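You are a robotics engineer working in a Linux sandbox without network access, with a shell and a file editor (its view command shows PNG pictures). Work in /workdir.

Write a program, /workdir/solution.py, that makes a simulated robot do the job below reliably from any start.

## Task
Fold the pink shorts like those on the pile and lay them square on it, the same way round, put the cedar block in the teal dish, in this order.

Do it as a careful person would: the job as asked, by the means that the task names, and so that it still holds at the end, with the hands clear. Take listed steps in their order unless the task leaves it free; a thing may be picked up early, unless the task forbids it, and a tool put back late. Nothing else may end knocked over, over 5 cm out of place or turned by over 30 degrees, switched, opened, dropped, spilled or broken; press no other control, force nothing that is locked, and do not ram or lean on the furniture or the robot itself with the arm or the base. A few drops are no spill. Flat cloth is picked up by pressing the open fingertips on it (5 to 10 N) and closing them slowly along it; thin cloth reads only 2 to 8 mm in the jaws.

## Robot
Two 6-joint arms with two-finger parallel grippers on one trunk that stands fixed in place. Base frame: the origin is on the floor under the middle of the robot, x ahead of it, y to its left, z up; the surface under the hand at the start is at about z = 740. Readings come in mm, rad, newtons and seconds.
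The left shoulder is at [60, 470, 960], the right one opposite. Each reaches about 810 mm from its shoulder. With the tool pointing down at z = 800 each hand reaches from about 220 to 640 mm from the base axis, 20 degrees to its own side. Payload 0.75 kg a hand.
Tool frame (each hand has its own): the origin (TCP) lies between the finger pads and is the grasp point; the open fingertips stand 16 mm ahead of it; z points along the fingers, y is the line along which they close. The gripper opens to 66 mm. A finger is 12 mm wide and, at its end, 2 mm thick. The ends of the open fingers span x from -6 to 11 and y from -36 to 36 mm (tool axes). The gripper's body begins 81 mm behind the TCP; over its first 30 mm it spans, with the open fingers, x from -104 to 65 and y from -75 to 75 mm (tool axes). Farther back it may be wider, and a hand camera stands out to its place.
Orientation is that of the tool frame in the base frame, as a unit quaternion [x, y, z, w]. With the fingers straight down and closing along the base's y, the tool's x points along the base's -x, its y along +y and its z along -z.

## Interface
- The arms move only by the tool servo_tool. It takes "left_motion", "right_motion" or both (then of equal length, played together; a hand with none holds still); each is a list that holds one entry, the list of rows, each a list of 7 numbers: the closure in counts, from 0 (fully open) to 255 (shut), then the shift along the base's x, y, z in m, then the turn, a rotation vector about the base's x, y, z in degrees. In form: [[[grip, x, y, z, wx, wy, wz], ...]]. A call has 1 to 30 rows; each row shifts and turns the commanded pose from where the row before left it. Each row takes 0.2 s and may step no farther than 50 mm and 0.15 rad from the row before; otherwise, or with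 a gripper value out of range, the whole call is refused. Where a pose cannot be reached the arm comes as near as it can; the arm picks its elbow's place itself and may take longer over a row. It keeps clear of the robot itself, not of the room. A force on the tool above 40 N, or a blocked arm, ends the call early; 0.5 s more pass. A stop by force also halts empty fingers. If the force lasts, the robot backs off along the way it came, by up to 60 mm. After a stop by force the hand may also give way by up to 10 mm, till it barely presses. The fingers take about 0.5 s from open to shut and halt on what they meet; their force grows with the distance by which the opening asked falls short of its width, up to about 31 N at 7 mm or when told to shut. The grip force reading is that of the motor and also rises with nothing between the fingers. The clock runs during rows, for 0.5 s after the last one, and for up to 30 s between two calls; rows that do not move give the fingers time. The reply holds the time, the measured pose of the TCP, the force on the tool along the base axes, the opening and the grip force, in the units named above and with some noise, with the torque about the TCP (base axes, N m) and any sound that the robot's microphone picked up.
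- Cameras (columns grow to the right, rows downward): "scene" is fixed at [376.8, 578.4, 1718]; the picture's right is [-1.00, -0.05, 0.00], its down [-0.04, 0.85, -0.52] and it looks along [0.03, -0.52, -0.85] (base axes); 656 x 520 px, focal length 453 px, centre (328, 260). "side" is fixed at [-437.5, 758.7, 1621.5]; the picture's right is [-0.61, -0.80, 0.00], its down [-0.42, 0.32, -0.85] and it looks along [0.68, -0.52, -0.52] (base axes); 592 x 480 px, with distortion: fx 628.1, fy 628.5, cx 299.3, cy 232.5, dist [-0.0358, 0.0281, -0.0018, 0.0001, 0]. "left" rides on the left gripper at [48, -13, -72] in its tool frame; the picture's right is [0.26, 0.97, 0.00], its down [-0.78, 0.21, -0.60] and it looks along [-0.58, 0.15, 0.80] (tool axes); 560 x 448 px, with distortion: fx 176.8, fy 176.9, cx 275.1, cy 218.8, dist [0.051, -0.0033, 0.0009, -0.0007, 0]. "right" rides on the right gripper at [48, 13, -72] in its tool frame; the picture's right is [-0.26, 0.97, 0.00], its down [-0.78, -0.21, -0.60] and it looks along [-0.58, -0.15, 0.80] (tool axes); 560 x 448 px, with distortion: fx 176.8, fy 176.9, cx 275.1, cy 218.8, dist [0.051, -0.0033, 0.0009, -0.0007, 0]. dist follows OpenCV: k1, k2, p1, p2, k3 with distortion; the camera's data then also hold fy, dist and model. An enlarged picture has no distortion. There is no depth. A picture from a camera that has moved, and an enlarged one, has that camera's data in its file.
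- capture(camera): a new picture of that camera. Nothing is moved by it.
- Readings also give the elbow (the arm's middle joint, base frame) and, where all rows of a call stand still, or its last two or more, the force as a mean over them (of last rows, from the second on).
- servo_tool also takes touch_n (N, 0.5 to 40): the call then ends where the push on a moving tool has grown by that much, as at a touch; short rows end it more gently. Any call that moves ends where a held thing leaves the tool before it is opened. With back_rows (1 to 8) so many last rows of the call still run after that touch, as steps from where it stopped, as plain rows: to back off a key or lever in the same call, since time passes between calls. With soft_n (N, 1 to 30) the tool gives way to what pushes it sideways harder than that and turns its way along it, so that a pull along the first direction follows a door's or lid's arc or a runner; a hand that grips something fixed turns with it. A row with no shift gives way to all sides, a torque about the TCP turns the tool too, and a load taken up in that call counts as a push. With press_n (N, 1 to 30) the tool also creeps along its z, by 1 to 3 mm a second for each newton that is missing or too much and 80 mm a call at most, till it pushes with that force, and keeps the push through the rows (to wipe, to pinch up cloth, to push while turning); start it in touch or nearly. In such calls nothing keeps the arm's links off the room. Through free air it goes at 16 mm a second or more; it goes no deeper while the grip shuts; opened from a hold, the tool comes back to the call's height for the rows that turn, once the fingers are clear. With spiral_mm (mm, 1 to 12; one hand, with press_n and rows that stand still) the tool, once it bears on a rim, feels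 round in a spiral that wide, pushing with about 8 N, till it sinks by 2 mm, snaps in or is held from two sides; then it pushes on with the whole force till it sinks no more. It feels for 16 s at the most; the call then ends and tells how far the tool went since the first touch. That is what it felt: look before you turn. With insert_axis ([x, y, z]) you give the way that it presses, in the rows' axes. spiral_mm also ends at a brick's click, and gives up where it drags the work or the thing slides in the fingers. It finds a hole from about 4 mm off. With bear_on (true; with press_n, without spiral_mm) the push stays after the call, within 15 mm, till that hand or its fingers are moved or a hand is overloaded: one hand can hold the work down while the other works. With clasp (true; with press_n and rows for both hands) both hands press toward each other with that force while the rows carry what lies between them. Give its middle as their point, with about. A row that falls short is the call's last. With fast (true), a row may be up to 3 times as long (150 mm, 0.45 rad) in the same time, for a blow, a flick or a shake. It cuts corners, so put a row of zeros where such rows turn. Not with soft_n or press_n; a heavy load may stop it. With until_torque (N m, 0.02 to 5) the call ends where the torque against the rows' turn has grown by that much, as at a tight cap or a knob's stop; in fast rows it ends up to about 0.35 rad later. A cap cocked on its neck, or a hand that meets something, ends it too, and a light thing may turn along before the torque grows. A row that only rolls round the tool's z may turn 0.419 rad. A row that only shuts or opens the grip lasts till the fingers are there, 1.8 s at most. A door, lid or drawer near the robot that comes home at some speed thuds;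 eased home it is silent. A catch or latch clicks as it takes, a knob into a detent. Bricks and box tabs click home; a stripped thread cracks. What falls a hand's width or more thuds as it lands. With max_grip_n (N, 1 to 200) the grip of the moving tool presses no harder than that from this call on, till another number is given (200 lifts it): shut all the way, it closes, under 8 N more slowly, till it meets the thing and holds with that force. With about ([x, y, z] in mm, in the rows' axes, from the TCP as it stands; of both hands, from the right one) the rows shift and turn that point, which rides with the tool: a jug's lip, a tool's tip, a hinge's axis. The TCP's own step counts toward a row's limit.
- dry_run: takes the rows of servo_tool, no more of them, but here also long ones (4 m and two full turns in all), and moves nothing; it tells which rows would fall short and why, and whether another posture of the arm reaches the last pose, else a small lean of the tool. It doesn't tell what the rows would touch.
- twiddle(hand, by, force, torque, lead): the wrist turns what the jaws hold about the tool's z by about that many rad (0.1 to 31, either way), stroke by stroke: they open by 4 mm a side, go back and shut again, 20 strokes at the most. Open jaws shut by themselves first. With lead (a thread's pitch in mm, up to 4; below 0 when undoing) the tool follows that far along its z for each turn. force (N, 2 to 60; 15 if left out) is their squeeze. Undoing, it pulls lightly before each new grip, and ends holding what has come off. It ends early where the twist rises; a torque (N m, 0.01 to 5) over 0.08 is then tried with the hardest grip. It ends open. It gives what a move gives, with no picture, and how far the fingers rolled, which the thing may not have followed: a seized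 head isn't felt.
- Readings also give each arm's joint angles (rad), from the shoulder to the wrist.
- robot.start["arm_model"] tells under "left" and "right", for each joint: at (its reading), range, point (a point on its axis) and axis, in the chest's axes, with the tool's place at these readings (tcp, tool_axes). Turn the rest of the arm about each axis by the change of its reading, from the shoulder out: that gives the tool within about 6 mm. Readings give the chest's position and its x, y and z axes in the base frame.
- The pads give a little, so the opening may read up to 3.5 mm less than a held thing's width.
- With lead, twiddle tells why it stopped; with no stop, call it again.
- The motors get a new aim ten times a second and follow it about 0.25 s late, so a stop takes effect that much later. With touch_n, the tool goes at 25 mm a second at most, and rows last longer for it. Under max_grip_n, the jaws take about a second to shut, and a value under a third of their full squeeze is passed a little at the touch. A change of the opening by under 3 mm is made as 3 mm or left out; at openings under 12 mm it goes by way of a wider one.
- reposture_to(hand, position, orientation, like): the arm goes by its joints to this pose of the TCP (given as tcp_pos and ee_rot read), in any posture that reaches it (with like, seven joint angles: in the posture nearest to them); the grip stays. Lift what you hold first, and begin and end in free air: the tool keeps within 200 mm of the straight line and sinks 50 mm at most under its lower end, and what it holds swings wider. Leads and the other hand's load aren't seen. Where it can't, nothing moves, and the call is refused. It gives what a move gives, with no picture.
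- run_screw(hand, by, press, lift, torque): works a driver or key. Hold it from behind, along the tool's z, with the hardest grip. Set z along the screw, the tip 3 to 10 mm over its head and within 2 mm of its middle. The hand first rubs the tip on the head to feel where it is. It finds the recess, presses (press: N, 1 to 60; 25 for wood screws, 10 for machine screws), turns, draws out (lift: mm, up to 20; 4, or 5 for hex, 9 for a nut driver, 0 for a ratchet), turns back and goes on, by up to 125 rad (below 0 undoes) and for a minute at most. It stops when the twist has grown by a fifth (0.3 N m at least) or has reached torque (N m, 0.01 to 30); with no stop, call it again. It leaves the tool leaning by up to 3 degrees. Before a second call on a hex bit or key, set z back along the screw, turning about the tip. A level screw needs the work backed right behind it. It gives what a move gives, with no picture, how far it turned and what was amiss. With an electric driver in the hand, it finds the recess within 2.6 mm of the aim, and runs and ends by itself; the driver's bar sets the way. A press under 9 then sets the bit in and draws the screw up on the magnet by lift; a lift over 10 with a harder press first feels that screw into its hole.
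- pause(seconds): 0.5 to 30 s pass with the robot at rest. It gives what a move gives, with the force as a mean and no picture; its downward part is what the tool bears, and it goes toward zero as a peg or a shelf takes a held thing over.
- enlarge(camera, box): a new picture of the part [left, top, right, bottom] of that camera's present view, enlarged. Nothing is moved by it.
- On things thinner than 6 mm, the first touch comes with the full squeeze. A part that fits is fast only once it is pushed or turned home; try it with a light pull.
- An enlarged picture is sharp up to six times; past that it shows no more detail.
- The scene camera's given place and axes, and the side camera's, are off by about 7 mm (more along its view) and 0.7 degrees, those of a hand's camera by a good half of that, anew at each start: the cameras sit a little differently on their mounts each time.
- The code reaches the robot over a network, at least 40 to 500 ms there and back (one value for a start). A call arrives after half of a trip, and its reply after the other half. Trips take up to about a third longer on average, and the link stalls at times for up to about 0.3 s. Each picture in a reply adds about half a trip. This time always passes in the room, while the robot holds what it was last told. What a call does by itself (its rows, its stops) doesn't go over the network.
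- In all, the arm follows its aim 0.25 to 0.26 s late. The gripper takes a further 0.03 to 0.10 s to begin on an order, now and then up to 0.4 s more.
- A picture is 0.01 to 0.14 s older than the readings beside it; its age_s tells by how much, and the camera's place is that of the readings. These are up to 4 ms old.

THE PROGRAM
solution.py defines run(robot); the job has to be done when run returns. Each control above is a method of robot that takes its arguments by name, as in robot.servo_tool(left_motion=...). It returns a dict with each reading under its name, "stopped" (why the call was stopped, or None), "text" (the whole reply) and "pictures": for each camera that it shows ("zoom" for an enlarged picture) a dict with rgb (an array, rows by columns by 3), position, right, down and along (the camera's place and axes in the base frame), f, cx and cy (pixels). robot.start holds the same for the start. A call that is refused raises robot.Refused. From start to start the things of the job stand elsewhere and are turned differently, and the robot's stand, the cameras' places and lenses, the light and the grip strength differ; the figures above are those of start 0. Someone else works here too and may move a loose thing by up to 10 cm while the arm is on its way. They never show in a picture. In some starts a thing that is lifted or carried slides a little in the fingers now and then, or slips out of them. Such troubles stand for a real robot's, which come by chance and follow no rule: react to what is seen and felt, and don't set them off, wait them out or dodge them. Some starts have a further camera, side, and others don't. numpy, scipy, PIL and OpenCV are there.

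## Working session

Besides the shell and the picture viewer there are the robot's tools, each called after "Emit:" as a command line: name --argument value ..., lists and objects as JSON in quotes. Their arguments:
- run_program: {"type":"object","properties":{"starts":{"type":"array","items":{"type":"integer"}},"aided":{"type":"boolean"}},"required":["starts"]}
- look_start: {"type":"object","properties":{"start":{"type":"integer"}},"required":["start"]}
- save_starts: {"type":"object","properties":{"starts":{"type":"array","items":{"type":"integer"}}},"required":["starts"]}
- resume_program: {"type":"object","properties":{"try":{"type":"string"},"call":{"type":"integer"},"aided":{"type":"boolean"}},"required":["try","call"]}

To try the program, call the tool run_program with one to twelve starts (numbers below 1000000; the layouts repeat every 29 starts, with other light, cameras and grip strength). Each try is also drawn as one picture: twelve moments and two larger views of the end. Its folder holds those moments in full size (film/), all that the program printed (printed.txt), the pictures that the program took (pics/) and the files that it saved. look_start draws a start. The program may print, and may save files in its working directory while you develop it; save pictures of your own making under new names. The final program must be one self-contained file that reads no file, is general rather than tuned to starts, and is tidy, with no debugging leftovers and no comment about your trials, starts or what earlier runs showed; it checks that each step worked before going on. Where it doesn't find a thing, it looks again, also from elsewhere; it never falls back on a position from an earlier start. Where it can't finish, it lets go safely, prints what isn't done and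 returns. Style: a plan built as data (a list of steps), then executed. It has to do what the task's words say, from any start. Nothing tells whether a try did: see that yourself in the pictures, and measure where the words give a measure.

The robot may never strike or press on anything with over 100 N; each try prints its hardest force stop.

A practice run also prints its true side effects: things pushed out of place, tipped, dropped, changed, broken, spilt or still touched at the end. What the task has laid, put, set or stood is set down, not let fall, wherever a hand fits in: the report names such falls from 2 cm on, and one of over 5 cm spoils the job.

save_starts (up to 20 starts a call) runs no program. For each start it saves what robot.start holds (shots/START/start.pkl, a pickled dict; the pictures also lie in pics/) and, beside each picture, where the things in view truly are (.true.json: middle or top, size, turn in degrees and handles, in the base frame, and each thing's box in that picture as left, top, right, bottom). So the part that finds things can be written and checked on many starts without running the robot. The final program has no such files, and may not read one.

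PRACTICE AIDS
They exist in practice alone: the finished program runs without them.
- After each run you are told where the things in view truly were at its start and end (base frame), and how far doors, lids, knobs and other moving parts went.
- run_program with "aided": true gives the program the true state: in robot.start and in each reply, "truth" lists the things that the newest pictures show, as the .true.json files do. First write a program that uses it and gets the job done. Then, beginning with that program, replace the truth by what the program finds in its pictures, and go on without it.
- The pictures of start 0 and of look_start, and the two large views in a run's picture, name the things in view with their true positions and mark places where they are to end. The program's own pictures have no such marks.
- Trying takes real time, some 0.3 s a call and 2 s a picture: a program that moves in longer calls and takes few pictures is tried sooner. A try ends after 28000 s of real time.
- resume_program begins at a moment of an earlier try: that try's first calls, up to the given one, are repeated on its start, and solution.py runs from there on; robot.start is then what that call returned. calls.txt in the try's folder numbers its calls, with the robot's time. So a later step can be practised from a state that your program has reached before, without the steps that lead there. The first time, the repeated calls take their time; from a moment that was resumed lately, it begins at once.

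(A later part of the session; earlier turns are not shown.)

```bash
cd /workdir; mkdir -p dev; cat > dev/tab.py <<'E'
import json,pickle,glob
for i in range(40):
    th={}
    for f in glob.glob(f'shots/{i}/pics/*.true.json'):
        for t in json.load(open(f))['things']:
            th.setdefault(t['name'],{}).update(t)
    s=pickle.load(open(f'shots/{i}/start.pkl','rb'))
    print(i,list(s['pictures']),s['pictures']['scene']['position'],s['pictures']['scene']['f'],s['left_tcp_pos'],s['right_tcp_pos'],s['chest position'], s['arm_model']['left']['point'][1])
    for n,t in th.items():
        print('    ',n,t.get('centre'),t.get('size'),t.get('yaw'),t.get('own_corners',''),t.get('neck',''),t.get('foot_top_z',''))
E
python3 dev/tab.py
```

```text
0 ['scene', 'right', 'left', 'side'] [ 376.8  578.4 1718. ] 452.9 [350.4, 227.0, 1016.7] [395.0, -469.7, 1011.3] [-0.1, 0.1, 959.8] [60.0, 470.0, 0.0]
     pink shorts [426.0, 90.0, 743.0] None None [[188.0, -227.0, 746.0], [188.0, 407.0, 746.0], [668.0, 289.0, 746.0], [667.0, -105.0, 750.0]] [668.0, 90.0, 743.0] 
     cedar block [622.0, -364.0, 751.0] [55.0, 36.0, 22.0] 84.0   [740.0, 762.0]
     teal dish [558.0, 427.0, 751.0] [110.0, 110.0, 22.0] -95.0   [740.0, 762.0]
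     folded blue shorts [311.0, -415.0, 764.0] [317.0, 278.0, 16.0] -91.0   [756.0, 772.0]
     folded yellow shorts [317.0, -420.0, 748.0] [317.0, 278.0, 16.0] -94.0   [740.0, 756.0]
1 ['scene', 'right', 'left', 'side'] [ 632.3  585.7 1584.8] 458.6 [327.2, 133.2, 1015.6] [260.6, -123.5, 1076.2] [0.0, 0.2, 960.0] [60.0, 470.0, 0.0]
     pink shorts [426.0, -10.0, 743.0] None None [[188.0, -327.0, 746.0], [188.0, 307.0, 746.0], [668.0, 189.0, 746.0], [667.0, -205.0, 750.0]] [668.0, -10.0, 743.0] 
     cedar block [546.0, -484.0, 751.0] [55.0, 36.0, 22.0] 44.0   [740.0, 762.0]
     teal dish [602.0, 303.0, 751.0] [110.0, 110.0, 22.0] -94.0   [740.0, 762.0]
2 ['scene', 'right', 'left', 'side'] [ -95.8 -483.3 1485.5] 534.3 [330.7, 123.4, 987.4] [330.5, -120.9, 1020.3] [0.0, 0.0, 959.8] [60.0, 470.0, 0.0]
     pink shorts [426.0, -10.0, 743.0] None None [[188.0, -327.0, 746.0], [188.0, 307.0, 746.0], [668.0, 189.0, 746.0], [667.0, -205.0, 750.0]] [668.0, -10.0, 743.0] 
     cedar block [604.0, -350.0, 751.0] [55.0, 36.0, 22.0] -61.0   [740.0, 762.0]
     teal dish [456.0, 394.0, 751.0] [110.0, 110.0, 22.0] -90.0   [740.0, 762.0]
3 ['scene', 'right', 'left', 'side'] [ 510.8  742.5 1590.1] 462.7 [387.0, 218.8, 997.0] [383.6, -162.4, 971.3] [-0.1, 0.0, 960.1] [60.0, 470.0, 0.0]
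     pink shorts [426.0, 90.0, 743.0] None None [[188.0, -227.0, 746.0], [188.0, 407.0, 746.0], [668.0, 289.0, 746.0], [667.0, -105.0, 750.0]] [668.0, 90.0, 743.0] 
     cedar block [638.0, -433.0, 751.0] [55.0, 36.0, 22.0] -116.0   [740.0, 762.0]
     teal dish [612.0, 424.0, 751.0] [110.0, 110.0, 22.0] -82.0   [740.0, 762.0]
     folded blue shorts [359.0, -423.0, 764.0] [317.0, 278.0, 16.0] -89.0   [756.0, 772.0]
     folded yellow shorts [365.0, -428.0, 748.0] [317.0, 278.0, 16.0] -92.0   [740.0, 756.0]
4 ['scene', 'right', 'left', 'side'] [ 660.4 -917.1 1606. ] 640.2 [354.7, 220.8, 1040.0] [360.7, -672.9, 1050.7] [-0.1, 0.1, 960.0] [60.0, 470.0, 0.0]
     pink shorts [476.0, 90.0, 743.0] None None [[238.0, -227.0, 746.0], [238.0, 407.0, 746.0], [718.0, 289.0, 746.0], [717.0, -105.0, 750.0]] [718.0, 90.0, 743.0] 
     cedar block [651.0, -271.0, 751.0] [55.0, 36.0, 22.0] -57.0   [740.0, 762.0]
     teal dish None [96.0, 96.0] -99.0   
     folded blue shorts [407.0, -418.0, 764.0] [317.0, 278.0, 16.0] -89.0   [756.0, 772.0]
     folded yellow shorts [414.0, -424.0, 748.0] [317.0, 278.0, 16.0] -91.0   [740.0, 756.0]
5 ['scene', 'right', 'left', 'side'] [ 291.6 -722.8 1554.6] 544.6 [362.2, 256.9, 1028.3] [394.9, -469.7, 1022.6] [0.2, 0.1, 960.0] [60.0, 470.0, 0.0]
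     pink shorts [426.0, 90.0, 743.0] None None [[188.0, -227.0, 746.0], [188.0, 407.0, 746.0], [668.0, 289.0, 746.0], [667.0, -105.0, 750.0]] [668.0, 90.0, 743.0] 
     cedar block [659.0, -393.0, 751.0] [55.0, 36.0, 22.0] -101.0   [740.0, 762.0]
     teal dish [521.0, 498.0, 751.0] [110.0, 110.0, 22.0] -113.0   [740.0, 762.0]
     folded blue shorts [310.0, -417.0, 764.0] [317.0, 278.0, 16.0] -89.0   [756.0, 772.0]
     folded yellow shorts [317.0, -423.0, 748.0] [317.0, 278.0, 16.0] -92.0   [740.0, 756.0]
6 ['scene', 'right', 'left', 'side'] [ -27.6 -694.  1706.3] 535.0 [320.9, 148.4, 1034.9] [340.0, -698.6, 994.6] [0.1, -0.1, 960.1] [60.0, 470.0, 0.0]
     pink shorts [476.0, 40.0, 743.0] None None [[238.0, -277.0, 746.0], [238.0, 357.0, 746.0], [718.0, 239.0, 746.0], [717.0, -155.0, 750.0]] [718.0, 40.0, 743.0] 
     cedar block [620.0, -338.0, 751.0] [55.0, 36.0, 22.0] -118.0   [740.0, 762.0]
     teal dish None [96.0, 96.0] -87.0   
     folded blue shorts [372.0, -458.0, 764.0] [317.0, 278.0, 16.0] -83.0   [756.0, 772.0]
     folded yellow shorts [379.0, -463.0, 748.0] [317.0, 278.0, 16.0] -85.0   [740.0, 756.0]
7 ['scene', 'right', 'left', 'side'] [ 729.8 -753.9 1381.4] 497.5 [377.7, 177.2, 991.3] [336.4, -105.1, 997.9] [0.0, -0.2, 960.0] [60.0, 470.0, 0.0]
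     pink shorts [476.0, 40.0, 743.0] None None [[238.0, -277.0, 746.0], [238.0, 357.0, 746.0], [718.0, 239.0, 746.0], [717.0, -155.0, 750.0]] [718.0, 40.0, 743.0] 
     cedar block [646.0, -395.0, 751.0] [55.0, 36.0, 22.0] -134.0   [740.0, 762.0]
     teal dish [451.0, 439.0, 751.0] [110.0, 110.0, 22.0] -82.0   [740.0, 762.0]
     folded blue shorts [367.0, -443.0, 764.0] [317.0, 278.0, 16.0] -84.0   [756.0, 772.0]
     folded yellow shorts [373.0, -448.0, 748.0] [317.0, 278.0, 16.0] -87.0   [740.0, 756.0]
8 ['scene', 'right', 'left', 'side'] [ 686.  -754.7 1527. ] 483.0 [330.9, 123.2, 1001.0] [325.0, -139.1, 1014.6] [0.1, -0.1, 960.1] [60.0, 470.0, 0.0]
     pink shorts [426.0, -10.0, 743.0] None None [[188.0, -327.0, 746.0], [188.0, 307.0, 746.0], [668.0, 189.0, 746.0], [667.0, -205.0, 750.0]] [668.0, -10.0, 743.0] 
     cedar block [614.0, -477.0, 751.0] [55.0, 36.0, 22.0] 45.0   [740.0, 762.0]
     teal dish [555.0, 341.0, 751.0] [110.0, 110.0, 22.0] -103.0   [740.0, 762.0]
     folded blue shorts [333.0, -503.0, 764.0] [317.0, 278.0, 16.0] -94.0   [756.0, 772.0]
9 ['scene', 'right', 'left', 'side'] [ 270.2  533.  1655.1] 454.9 [336.0, 106.4, 989.2] [367.9, -196.9, 1029.9] [0.1, -0.0, 960.0] [60.0, 470.0, 0.0]
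     pink shorts [426.0, -10.0, 743.0] None None [[188.0, -327.0, 746.0], [188.0, 307.0, 746.0], [668.0, 189.0, 746.0], [667.0, -205.0, 750.0]] [668.0, -10.0, 743.0] 
     cedar block [594.0, -419.0, 751.0] [55.0, 36.0, 22.0] 57.0   [740.0, 762.0]
     teal dish [430.0, 363.0, 751.0] [110.0, 110.0, 22.0] -94.0   [740.0, 762.0]
     folded blue shorts [335.0, -496.0, 764.0] [317.0, 278.0, 16.0] -84.0   [756.0, 772.0]
     folded yellow shorts [341.0, -501.0, 748.0] [317.0, 278.0, 16.0] -87.0   [740.0, 756.0]
10 ['scene', 'right', 'left', 'side'] [ 730.6  679.7 1960.9] 610.5 [338.1, 102.6, 1028.0] [449.5, -325.1, 994.1] [-0.0, 0.0, 959.9] [60.0, 470.0, 0.0]
     pink shorts [476.0, -60.0, 743.0] None None [[238.0, -377.0, 746.0], [238.0, 257.0, 746.0], [718.0, 139.0, 746.0], [717.0, -255.0, 750.0]] [718.0, -60.0, 743.0] 
     cedar block [615.0, -551.0, 751.0] [55.0, 36.0, 22.0] 141.0   [740.0, 762.0]
     teal dish [531.0, 336.0, 751.0] [110.0, 110.0, 22.0] -76.0   [740.0, 762.0]
     folded blue shorts [410.0, -549.0, 764.0] [317.0, 278.0, 16.0] -85.0   [756.0, 772.0]
     folded yellow shorts [417.0, -554.0, 748.0] [317.0, 278.0, 16.0] -88.0   [740.0, 756.0]
11 ['scene', 'right', 'left', 'side'] [ 297.8 -503.5 1653.9] 538.1 [418.2, 239.4, 979.4] [336.1, -107.8, 1017.9] [-0.1, -0.1, 959.8] [60.0, 470.0, 0.0]
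     pink shorts [426.0, 40.0, 743.0] None None [[188.0, -277.0, 746.0], [188.0, 357.0, 746.0], [668.0, 239.0, 746.0], [667.0, -155.0, 750.0]] [668.0, 40.0, 743.0] 
     cedar block [639.0, -344.0, 751.0] [55.0, 36.0, 22.0] -55.0   [740.0, 762.0]
     teal dish [526.0, 395.0, 751.0] [110.0, 110.0, 22.0] -76.0   [740.0, 762.0]
     folded blue shorts [400.0, -472.0, 764.0] [317.0, 278.0, 16.0] -91.0   [756.0, 772.0]
     folded yellow shorts [406.0, -477.0, 748.0] [317.0, 278.0, 16.0] -93.0   [740.0, 756.0]
12 ['scene', 'right', 'left', 'side'] [  366.7 -1417.2  1861.3] 714.3 [392.2, 139.4, 972.3] [266.0, -112.2, 1076.3] [0.0, 0.1, 960.0] [60.0, 470.0, 0.0]
     pink shorts [426.0, -10.0, 743.0] None None [[188.0, -327.0, 746.0], [188.0, 307.0, 746.0], [668.0, 189.0, 746.0], [667.0, -205.0, 750.0]] [668.0, -10.0, 743.0] 
     cedar block [605.0, -389.0, 751.0] [55.0, 36.0, 22.0] 91.0   [740.0, 762.0]
     teal dish [604.0, 335.0, 751.0] [110.0, 110.0, 22.0] -96.0   [740.0, 762.0]
13 ['scene', 'right', 'left', 'side'] [ 300.5 -963.8 1831. ] 714.3 [367.8, 198.1, 1027.0] [395.3, -470.9, 1023.5] [-0.0, 0.0, 959.9] [60.0, 470.0, 0.0]
     pink shorts [426.0, 40.0, 743.0] None None [[188.0, -277.0, 746.0], [188.0, 357.0, 746.0], [668.0, 239.0, 746.0], [667.0, -155.0, 750.0]] [668.0, 40.0, 743.0] 
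     cedar block [713.0, -258.0, 751.0] [55.0, 36.0, 22.0] -162.0   [740.0, 762.0]
     teal dish [604.0, 438.0, 751.0] [110.0, 110.0, 22.0] -128.0   [740.0, 762.0]
     folded blue shorts [313.0, -469.0, 764.0] [317.0, 278.0, 16.0] -90.0   [756.0, 772.0]
     folded yellow shorts [319.0, -475.0, 748.0] [317.0, 278.0, 16.0] -93.0   [740.0, 756.0]
14 ['scene', 'right', 'left', 'side'] [ 272.6 -889.2 1638.7] 693.2 [312.9, 163.8, 1076.6] [321.9, -719.6, 998.9] [-0.2, 0.1, 959.8] [60.0, 470.0, 0.0]
     pink shorts [426.0, -10.0, 743.0] None None [[188.0, -327.0, 746.0], [188.0, 307.0, 746.0], [668.0, 189.0, 746.0], [667.0, -205.0, 750.0]] [668.0, -10.0, 743.0] 
     cedar block [637.0, -381.0, 751.0] [55.0, 36.0, 22.0] -99.0   [740.0, 762.0]
     teal dish [447.0, 380.0, 751.0] [110.0, 110.0, 22.0] -87.0   [740.0, 762.0]
     folded blue shorts [399.0, -510.0, 764.0] [317.0, 278.0, 16.0] -84.0   [756.0, 772.0]
     folded yellow shorts [405.0, -515.0, 748.0] [317.0, 278.0, 16.0] -87.0   [740.0, 756.0]
15 ['scene', 'right', 'left', 'side'] [  371.8 -1085.5  1422.6] 714.3 [330.3, 123.6, 1021.2] [306.1, -736.6, 1039.0] [0.1, 0.1, 960.0] [60.0, 470.0, 0.0]
     pink shorts [476.0, -60.0, 743.0] None None [[238.0, -377.0, 746.0], [238.0, 257.0, 746.0], [718.0, 139.0, 746.0], [717.0, -255.0, 750.0]] [718.0, -60.0, 743.0] 
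     cedar block [716.0, -347.0, 751.0] [55.0, 36.0, 22.0] -123.0   [740.0, 762.0]
     teal dish [614.0, 294.0, 751.0] [110.0, 110.0, 22.0] -87.0   [740.0, 762.0]
     folded blue shorts [398.0, -549.0, 764.0] [317.0, 278.0, 16.0] -85.0   [756.0, 772.0]
     folded yellow shorts [404.0, -554.0, 748.0] [317.0, 278.0, 16.0] -88.0   [740.0, 756.0]
16 ['scene', 'right', 'left', 'side'] [ 570.7 -955.6 1609.2] 577.3 [361.6, 208.6, 1034.3] [335.7, -705.8, 1047.7] [-0.1, 0.2, 960.0] [60.0, 470.0, 0.0]
     pink shorts [426.0, 40.0, 743.0] None None [[188.0, -277.0, 746.0], [188.0, 357.0, 746.0], [668.0, 239.0, 746.0], [667.0, -155.0, 750.0]] [668.0, 40.0, 743.0] 
     cedar block [719.0, -362.0, 751.0] [55.0, 36.0, 22.0] -97.0   [740.0, 762.0]
     teal dish [621.0, 379.0, 751.0] [110.0, 110.0, 22.0] -125.0   [740.0, 762.0]
     folded blue shorts [386.0, -445.0, 764.0] [317.0, 278.0, 16.0] -92.0   [756.0, 772.0]
     folded yellow shorts [392.0, -451.0, 748.0] [317.0, 278.0, 16.0] -95.0   [740.0, 756.0]
17 ['scene', 'right', 'left', 'side'] [  510.9 -1237.8  1830.7] 714.3 [331.3, 122.6, 1033.6] [297.1, -744.8, 1036.5] [-0.0, 0.0, 959.9] [60.0, 470.0, 0.0]
     pink shorts [476.0, -60.0, 743.0] None None [[238.0, -377.0, 746.0], [238.0, 257.0, 746.0], [718.0, 139.0, 746.0], [717.0, -255.0, 750.0]] [718.0, -60.0, 743.0] 
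     cedar block [753.0, -406.0, 751.0] [55.0, 36.0, 22.0] -19.0   [740.0, 762.0]
     teal dish [595.0, 275.0, 751.0] [110.0, 110.0, 22.0] -90.0   [740.0, 762.0]
     folded blue shorts [401.0, -538.0, 764.0] [317.0, 278.0, 16.0] -88.0   [756.0, 772.0]
     folded yellow shorts [408.0, -543.0, 748.0] [317.0, 278.0, 16.0] -91.0   [740.0, 756.0]
18 ['scene', 'right', 'left', 'side'] [ 703.8 -520.6 1696.3] 452.9 [332.4, 118.9, 1040.2] [329.8, -124.7, 1038.0] [-0.1, -0.0, 960.0] [60.0, 470.0, 0.0]
     pink shorts [426.0, -10.0, 743.0] None None [[188.0, -327.0, 746.0], [188.0, 307.0, 746.0], [668.0, 189.0, 746.0], [667.0, -205.0, 750.0]] [668.0, -10.0, 743.0] 
     cedar block [638.0, -454.0, 751.0] [55.0, 36.0, 22.0] -39.0   [740.0, 762.0]
     teal dish [405.0, 386.0, 751.0] [110.0, 110.0, 22.0] -125.0   [740.0, 762.0]
19 ['scene', 'right', 'left', 'side'] [ 749.1 -697.5 1514.1] 479.0 [339.6, 95.0, 1045.1] [378.7, -173.8, 991.4] [-0.2, 0.2, 960.0] [60.0, 470.0, 0.0]
     pink shorts [476.0, -60.0, 743.0] None None [[238.0, -377.0, 746.0], [238.0, 257.0, 746.0], [718.0, 139.0, 746.0], [717.0, -255.0, 750.0]] [718.0, -60.0, 743.0] 
     cedar block [721.0, -427.0, 751.0] [55.0, 36.0, 22.0] -169.0   [740.0, 762.0]
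     teal dish [585.0, 321.0, 751.0] [110.0, 110.0, 22.0] -84.0   [740.0, 762.0]
     folded blue shorts [391.0, -545.0, 764.0] [317.0, 278.0, 16.0] -83.0   [756.0, 772.0]
     folded yellow shorts [398.0, -550.0, 748.0] [317.0, 278.0, 16.0] -86.0   [740.0, 756.0]
20 ['scene', 'right', 'left', 'side'] [-272.  -798.4 1763.7] 714.3 [367.4, 198.8, 1037.6] [395.5, -470.7, 1035.0] [-0.1, 0.1, 960.1] [60.0, 470.0, 0.0]
     pink shorts [426.0, 40.0, 743.0] None None [[188.0, -277.0, 746.0], [188.0, 357.0, 746.0], [668.0, 239.0, 746.0], [667.0, -155.0, 750.0]] [668.0, 40.0, 743.0] 
     cedar block [567.0, -467.0, 751.0] [55.0, 36.0, 22.0] -115.0   [740.0, 762.0]
     teal dish [473.0, 408.0, 751.0] [110.0, 110.0, 22.0] -109.0   [740.0, 762.0]
     folded blue shorts [316.0, -457.0, 764.0] [317.0, 278.0, 16.0] -90.0   [756.0, 772.0]
     folded yellow shorts [322.0, -463.0, 748.0] [317.0, 278.0, 16.0] -92.0   [740.0, 756.0]
21 ['scene', 'right', 'left', 'side'] [ 161.8 -889.4 1621.8] 526.7 [349.5, 229.0, 1004.2] [345.8, -693.8, 1051.0] [0.1, -0.1, 959.9] [60.0, 470.0, 0.0]
     pink shorts [426.0, 40.0, 743.0] None None [[188.0, -277.0, 746.0], [188.0, 357.0, 746.0], [668.0, 239.0, 746.0], [667.0, -155.0, 750.0]] [668.0, 40.0, 743.0] 
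     cedar block [719.0, -252.0, 751.0] [55.0, 36.0, 22.0] -98.0   [740.0, 762.0]
     teal dish [638.0, 364.0, 751.0] [110.0, 110.0, 22.0] -117.0   [740.0, 762.0]
     folded blue shorts [342.0, -457.0, 764.0] [317.0, 278.0, 16.0] -80.0   [756.0, 772.0]
     folded yellow shorts [349.0, -462.0, 748.0] [317.0, 278.0, 16.0] -83.0   [740.0, 756.0]
22 ['scene', 'right', 'left', 'side'] [ 515.5 -982.  1544.1] 540.0 [372.5, 286.3, 1032.2] [360.6, -669.9, 965.5] [0.1, -0.1, 959.9] [60.0, 470.0, 0.0]
     pink shorts [426.0, 90.0, 743.0] None None [[188.0, -227.0, 746.0], [188.0, 407.0, 746.0], [668.0, 289.0, 746.0], [667.0, -105.0, 750.0]] [668.0, 90.0, 743.0] 
     cedar block [702.0, -274.0, 751.0] [55.0, 36.0, 22.0] 142.0   [740.0, 762.0]
     teal dish [619.0, 453.0, 751.0] [110.0, 110.0, 22.0] -123.0   [740.0, 762.0]
     folded blue shorts [356.0, -413.0, 764.0] [317.0, 278.0, 16.0] -91.0   [756.0, 772.0]
     folded yellow shorts [362.0, -418.0, 748.0] [317.0, 278.0, 16.0] -93.0   [740.0, 756.0]
23 ['scene', 'right', 'left', 'side'] [  480.1 -1074.   1522.8] 637.7 [277.9, 78.3, 1049.1] [290.5, -749.1, 1025.0] [0.1, -0.0, 959.9] [60.0, 470.0, 0.0]
     pink shorts [426.0, -60.0, 743.0] None None [[188.0, -377.0, 746.0], [188.0, 257.0, 746.0], [668.0, 139.0, 746.0], [667.0, -255.0, 750.0]] [668.0, -60.0, 743.0] 
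     cedar block [629.0, -427.0, 751.0] [55.0, 36.0, 22.0] 170.0   [740.0, 762.0]
     teal dish None [96.0, 96.0] -64.0   
     folded blue shorts [380.0, -547.0, 764.0] [317.0, 278.0, 16.0] -93.0   [756.0, 772.0]
     folded yellow shorts [386.0, -553.0, 748.0] [317.0, 278.0, 16.0] -96.0   [740.0, 756.0]
24 ['scene', 'right', 'left', 'side'] [ 728.4  626.1 1650.6] 441.6 [329.3, 127.2, 1048.3] [382.4, -165.3, 980.2] [-0.0, 0.0, 959.8] [60.0, 470.0, 0.0]
     pink shorts [476.0, 40.0, 743.0] None None [[238.0, -277.0, 746.0], [238.0, 357.0, 746.0], [718.0, 239.0, 746.0], [717.0, -155.0, 750.0]] [718.0, 40.0, 743.0] 
     cedar block [634.0, -488.0, 751.0] [55.0, 36.0, 22.0] 139.0   [740.0, 762.0]
     teal dish None [96.0, 96.0] -125.0   
     folded blue shorts [379.0, -448.0, 764.0] [317.0, 278.0, 16.0] -84.0   [756.0, 772.0]
     folded yellow shorts [386.0, -453.0, 748.0] [317.0, 278.0, 16.0] -87.0   [740.0, 756.0]
25 ['scene', 'right', 'left', 'side'] [ 467.6  737.2 1998.4] 629.4 [333.4, 114.9, 983.0] [324.1, -140.6, 1031.2] [0.0, 0.0, 960.0] [60.0, 470.0, 0.0]
     pink shorts [426.0, -10.0, 743.0] None None [[188.0, -327.0, 746.0], [188.0, 307.0, 746.0], [668.0, 189.0, 746.0], [667.0, -205.0, 750.0]] [668.0, -10.0, 743.0] 
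     cedar block [612.0, -456.0, 751.0] [55.0, 36.0, 22.0] -160.0   [740.0, 762.0]
     teal dish [645.0, 327.0, 751.0] [110.0, 110.0, 22.0] -125.0   [740.0, 762.0]
26 ['scene', 'right', 'left', 'side'] [ 251.7 -827.1 1449.5] 576.8 [321.5, 145.6, 1043.7] [328.8, -126.4, 1022.9] [-0.1, 0.1, 960.1] [60.0, 470.0, 0.0]
     pink shorts [476.0, -10.0, 743.0] None None [[238.0, -327.0, 746.0], [238.0, 307.0, 746.0], [718.0, 189.0, 746.0], [717.0, -205.0, 750.0]] [718.0, -10.0, 743.0] 
     cedar block [635.0, -452.0, 751.0] [55.0, 36.0, 22.0] -126.0   [740.0, 762.0]
     teal dish None [96.0, 96.0] -103.0   
     folded blue shorts [413.0, -486.0, 764.0] [317.0, 278.0, 16.0] -89.0   [756.0, 772.0]
27 ['scene', 'right', 'left', 'side'] [ 550.3  561.6 1755.4] 407.5 [274.2, 90.9, 1058.5] [317.1, -724.1, 980.4] [-0.1, -0.0, 959.9] [60.0, 470.0, 0.0]
     pink shorts [426.0, -10.0, 743.0] None None [[188.0, -327.0, 746.0], [188.0, 307.0, 746.0], [668.0, 189.0, 746.0], [667.0, -205.0, 750.0]] [668.0, -10.0, 743.0] 
     cedar block [661.0, -428.0, 751.0] [55.0, 36.0, 22.0] -52.0   [740.0, 762.0]
     teal dish None [96.0, 96.0] -108.0   
     folded blue shorts [373.0, -505.0, 764.0] [317.0, 278.0, 16.0] -86.0   [756.0, 772.0]
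     folded yellow shorts [380.0, -510.0, 748.0] [317.0, 278.0, 16.0] -89.0   [740.0, 756.0]
28 ['scene', 'right', 'left', 'side'] [ 705.7  764.3 1455.6] 484.1 [324.3, 138.8, 1019.7] [322.7, -142.3, 1051.9] [0.1, -0.2, 960.0] [60.0, 470.0, 0.0]
     pink shorts [426.0, 40.0, 743.0] None None [[188.0, -277.0, 746.0], [188.0, 357.0, 746.0], [668.0, 239.0, 746.0], [667.0, -155.0, 750.0]] [668.0, 40.0, 743.0] 
     cedar block [655.0, -400.0, 751.0] [55.0, 36.0, 22.0] 0.0   [740.0, 762.0]
     teal dish [550.0, 409.0, 751.0] [110.0, 110.0, 22.0] -112.0   [740.0, 762.0]
     folded blue shorts [406.0, -473.0, 764.0] [317.0, 278.0, 16.0] -90.0   [756.0, 772.0]
29 ['scene', 'right', 'left', 'side'] [ 170.4 -866.  1902.5] 714.3 [317.8, 154.6, 1036.9] [395.1, -469.9, 1031.9] [0.0, 0.1, 959.9] [60.0, 470.0, 0.0]
     pink shorts [426.0, 90.0, 743.0] None None [[188.0, -227.0, 746.0], [188.0, 407.0, 746.0], [668.0, 289.0, 746.0], [667.0, -105.0, 750.0]] [668.0, 90.0, 743.0] 
     cedar block [622.0, -364.0, 751.0] [55.0, 36.0, 22.0] 84.0   [740.0, 762.0]
     teal dish None [96.0, 96.0] -95.0   
     folded blue shorts [311.0, -415.0, 764.0] [317.0, 278.0, 16.0] -91.0   [756.0, 772.0]
     folded yellow shorts [317.0, -420.0, 748.0] [317.0, 278.0, 16.0] -94.0   [740.0, 756.0]
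30 ['scene', 'right', 'left', 'side'] [  427.9 -1149.4  1688.1] 714.3 [388.2, 150.8, 945.5] [363.5, -203.2, 986.4] [-0.1, -0.2, 960.1] [60.0, 470.0, 0.0]
     pink shorts [426.0, -10.0, 743.0] None None [[188.0, -327.0, 746.0], [188.0, 307.0, 746.0], [668.0, 189.0, 746.0], [667.0, -205.0, 750.0]] [668.0, -10.0, 743.0] 
     cedar block [546.0, -484.0, 751.0] [55.0, 36.0, 22.0] 44.0   [740.0, 762.0]
     teal dish [602.0, 303.0, 751.0] [110.0, 110.0, 22.0] -94.0   [740.0, 762.0]
     folded blue shorts [329.0, -504.0, 764.0] [317.0, 278.0, 16.0] -86.0   [756.0, 772.0]
     folded yellow shorts [336.0, -509.0, 748.0] [317.0, 278.0, 16.0] -88.0   [740.0, 756.0]
31 ['scene', 'right', 'left', 'side'] [ 697.8 -501.7 1602. ] 482.0 [329.5, 127.5, 1019.8] [336.1, -103.7, 1029.7] [0.2, 0.1, 959.8] [60.0, 470.0, 0.0]
     pink shorts [426.0, -10.0, 743.0] None None [[188.0, -327.0, 746.0], [188.0, 307.0, 746.0], [668.0, 189.0, 746.0], [667.0, -205.0, 750.0]] [668.0, -10.0, 743.0] 
     cedar block [604.0, -350.0, 751.0] [55.0, 36.0, 22.0] -61.0   [740.0, 762.0]
     teal dish [456.0, 394.0, 751.0] [110.0, 110.0, 22.0] -90.0   [740.0, 762.0]
32 ['scene', 'right', 'left', 'side'] [ 704.   661.2 1620.2] 448.0 [379.3, 173.0, 993.9] [330.2, -123.6, 1049.3] [-0.1, -0.2, 960.0] [60.0, 470.0, 0.0]
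     pink shorts [426.0, 90.0, 743.0] None None [[188.0, -227.0, 746.0], [188.0, 407.0, 746.0], [668.0, 289.0, 746.0], [667.0, -105.0, 750.0]] [668.0, 90.0, 743.0] 
     cedar block [638.0, -433.0, 751.0] [55.0, 36.0, 22.0] -116.0   [740.0, 762.0]
     teal dish [612.0, 424.0, 751.0] [110.0, 110.0, 22.0] -82.0   [740.0, 762.0]
     folded blue shorts [359.0, -423.0, 764.0] [317.0, 278.0, 16.0] -89.0   [756.0, 772.0]
     folded yellow shorts [365.0, -428.0, 748.0] [317.0, 278.0, 16.0] -92.0   [740.0, 756.0]
33 ['scene', 'right', 'left', 'side'] [ 766.5  743.8 1552.5] 494.9 [409.4, 251.2, 987.7] [359.5, -672.1, 988.4] [-0.1, 0.2, 960.2] [60.0, 470.0, 0.0]
     pink shorts [476.0, 90.0, 743.0] None None [[238.0, -227.0, 746.0], [238.0, 407.0, 746.0], [718.0, 289.0, 746.0], [717.0, -105.0, 750.0]] [718.0, 90.0, 743.0] 
     cedar block [651.0, -271.0, 751.0] [55.0, 36.0, 22.0] -57.0   [740.0, 762.0]
     teal dish [627.0, 440.0, 751.0] [110.0, 110.0, 22.0] -99.0   [740.0, 762.0]
     folded blue shorts [407.0, -418.0, 764.0] [317.0, 278.0, 16.0] -89.0   [756.0, 772.0]
     folded yellow shorts [414.0, -424.0, 748.0] [317.0, 278.0, 16.0] -91.0   [740.0, 756.0]
34 ['scene', 'right', 'left', 'side'] [ 176.8 -855.6 1900.9] 714.3 [359.9, 212.7, 1051.8] [395.1, -470.2, 1035.3] [-0.1, 0.2, 959.9] [60.0, 470.0, 0.0]
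     pink shorts [426.0, 90.0, 743.0] None None [[188.0, -227.0, 746.0], [188.0, 407.0, 746.0], [668.0, 289.0, 746.0], [667.0, -105.0, 750.0]] [668.0, 90.0, 743.0] 
     cedar block [659.0, -393.0, 751.0] [55.0, 36.0, 22.0] -101.0   [740.0, 762.0]
     teal dish [521.0, 498.0, 751.0] [110.0, 110.0, 22.0] -113.0   [740.0, 762.0]
     folded blue shorts [310.0, -417.0, 764.0] [317.0, 278.0, 16.0] -89.0   [756.0, 772.0]
     folded yellow shorts [317.0, -423.0, 748.0] [317.0, 278.0, 16.0] -92.0   [740.0, 756.0]
35 ['scene', 'right', 'left', 'side'] [ 177.1  812.9 1378. ] 656.0 [319.7, 151.1, 1039.5] [337.3, -101.9, 996.9] [-0.0, -0.2, 960.2] [60.0, 470.0, 0.0]
     pink shorts [476.0, 40.0, 743.0] None None [[238.0, -277.0, 746.0], [238.0, 357.0, 746.0], [718.0, 239.0, 746.0], [717.0, -155.0, 750.0]] [718.0, 40.0, 743.0] 
     cedar block [620.0, -338.0, 751.0] [55.0, 36.0, 22.0] -118.0   [740.0, 762.0]
     teal dish None [96.0, 96.0] -87.0   
     folded blue shorts [372.0, -458.0, 764.0] [317.0, 278.0, 16.0] -83.0   [756.0, 772.0]
     folded yellow shorts [379.0, -463.0, 748.0] [317.0, 278.0, 16.0] -85.0   [740.0, 756.0]
36 ['scene', 'right', 'left', 'side'] [ 615.5 -489.1 1701.8] 436.9 [322.4, 144.5, 1013.9] [338.1, -101.5, 1034.8] [-0.1, -0.1, 959.9] [60.0, 470.0, 0.0]
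     pink shorts [476.0, 40.0, 743.0] None None [[238.0, -277.0, 746.0], [238.0, 357.0, 746.0], [718.0, 239.0, 746.0], [717.0, -155.0, 750.0]] [718.0, 40.0, 743.0] 
     cedar block [646.0, -395.0, 751.0] [55.0, 36.0, 22.0] -134.0   [740.0, 762.0]
     teal dish [451.0, 439.0, 751.0] [110.0, 110.0, 22.0] -82.0   [740.0, 762.0]
     folded blue shorts [367.0, -443.0, 764.0] [317.0, 278.0, 16.0] -84.0   [756.0, 772.0]
     folded yellow shorts [373.0, -448.0, 748.0] [317.0, 278.0, 16.0] -87.0   [740.0, 756.0]
37 ['scene', 'right', 'left', 'side'] [ 654.5  706.  1463.2] 477.8 [328.5, 129.8, 1030.2] [321.8, -146.5, 1065.3] [-0.2, 0.0, 959.9] [60.0, 470.0, 0.0]
     pink shorts [426.0, -10.0, 743.0] None None [[188.0, -327.0, 746.0], [188.0, 307.0, 746.0], [668.0, 189.0, 746.0], [667.0, -205.0, 750.0]] [668.0, -10.0, 743.0] 
     cedar block [614.0, -477.0, 751.0] [55.0, 36.0, 22.0] 45.0   [740.0, 762.0]
     teal dish [555.0, 341.0, 751.0] [110.0, 110.0, 22.0] -103.0   [740.0, 762.0]
38 ['scene', 'right', 'left', 'side'] [ 496.4 -609.3 1630.3] 447.8 [324.8, 138.0, 1005.2] [375.6, -182.3, 1016.9] [-0.0, 0.0, 960.0] [60.0, 470.0, 0.0]
     pink shorts [426.0, -10.0, 743.0] None None [[188.0, -327.0, 746.0], [188.0, 307.0, 746.0], [668.0, 189.0, 746.0], [667.0, -205.0, 750.0]] [668.0, -10.0, 743.0] 
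     cedar block [594.0, -419.0, 751.0] [55.0, 36.0, 22.0] 57.0   [740.0, 762.0]
     teal dish [430.0, 363.0, 751.0] [110.0, 110.0, 22.0] -94.0   [740.0, 762.0]
     folded blue shorts [335.0, -496.0, 764.0] [317.0, 278.0, 16.0] -84.0   [756.0, 772.0]
     folded yellow shorts [341.0, -501.0, 748.0] [317.0, 278.0, 16.0] -87.0   [740.0, 756.0]
39 ['scene', 'right', 'left', 'side'] [  368.7 -1255.9  1564. ] 714.3 [347.7, 56.8, 997.7] [334.7, -250.3, 1044.1] [-0.2, 0.1, 960.1] [60.0, 470.0, 0.0]
     pink shorts [476.0, -60.0, 743.0] None None [[238.0, -377.0, 746.0], [238.0, 257.0, 746.0], [718.0, 139.0, 746.0], [717.0, -255.0, 750.0]] [718.0, -60.0, 743.0] 
     cedar block [615.0, -551.0, 751.0] [55.0, 36.0, 22.0] 141.0   [740.0, 762.0]
     teal dish [531.0, 336.0, 751.0] [110.0, 110.0, 22.0] -76.0   [740.0, 762.0]
     folded blue shorts [410.0, -549.0, 764.0] [317.0, 278.0, 16.0] -85.0   [756.0, 772.0]
     folded yellow shorts [417.0, -554.0, 748.0] [317.0, 278.0, 16.0] -88.0   [740.0, 756.0]
```

```bash
cd /workdir; cat > dev/mont.py <<'E'
import pickle,cv2,numpy as np
for k in range(4):
    ims=[]
    for i in range(k*9,k*9+9):
        s=pickle.load(open(f'shots/{i}/start.pkl','rb'))
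        im=s['pictures']['scene']['rgb'][...,::-1].copy()
        im=cv2.resize(im,(656,520))
        cv2.putText(im,str(i),(10,30),0,1,(0,0,255),2)
        ims.append(im)
    cv2.imwrite(f'dev/m{k}.png',np.vstack([np.hstack(ims[j*3:j*3+3]) for j in range(3)]))
E
python3 dev/mont.py
```

```text
(no output)
```

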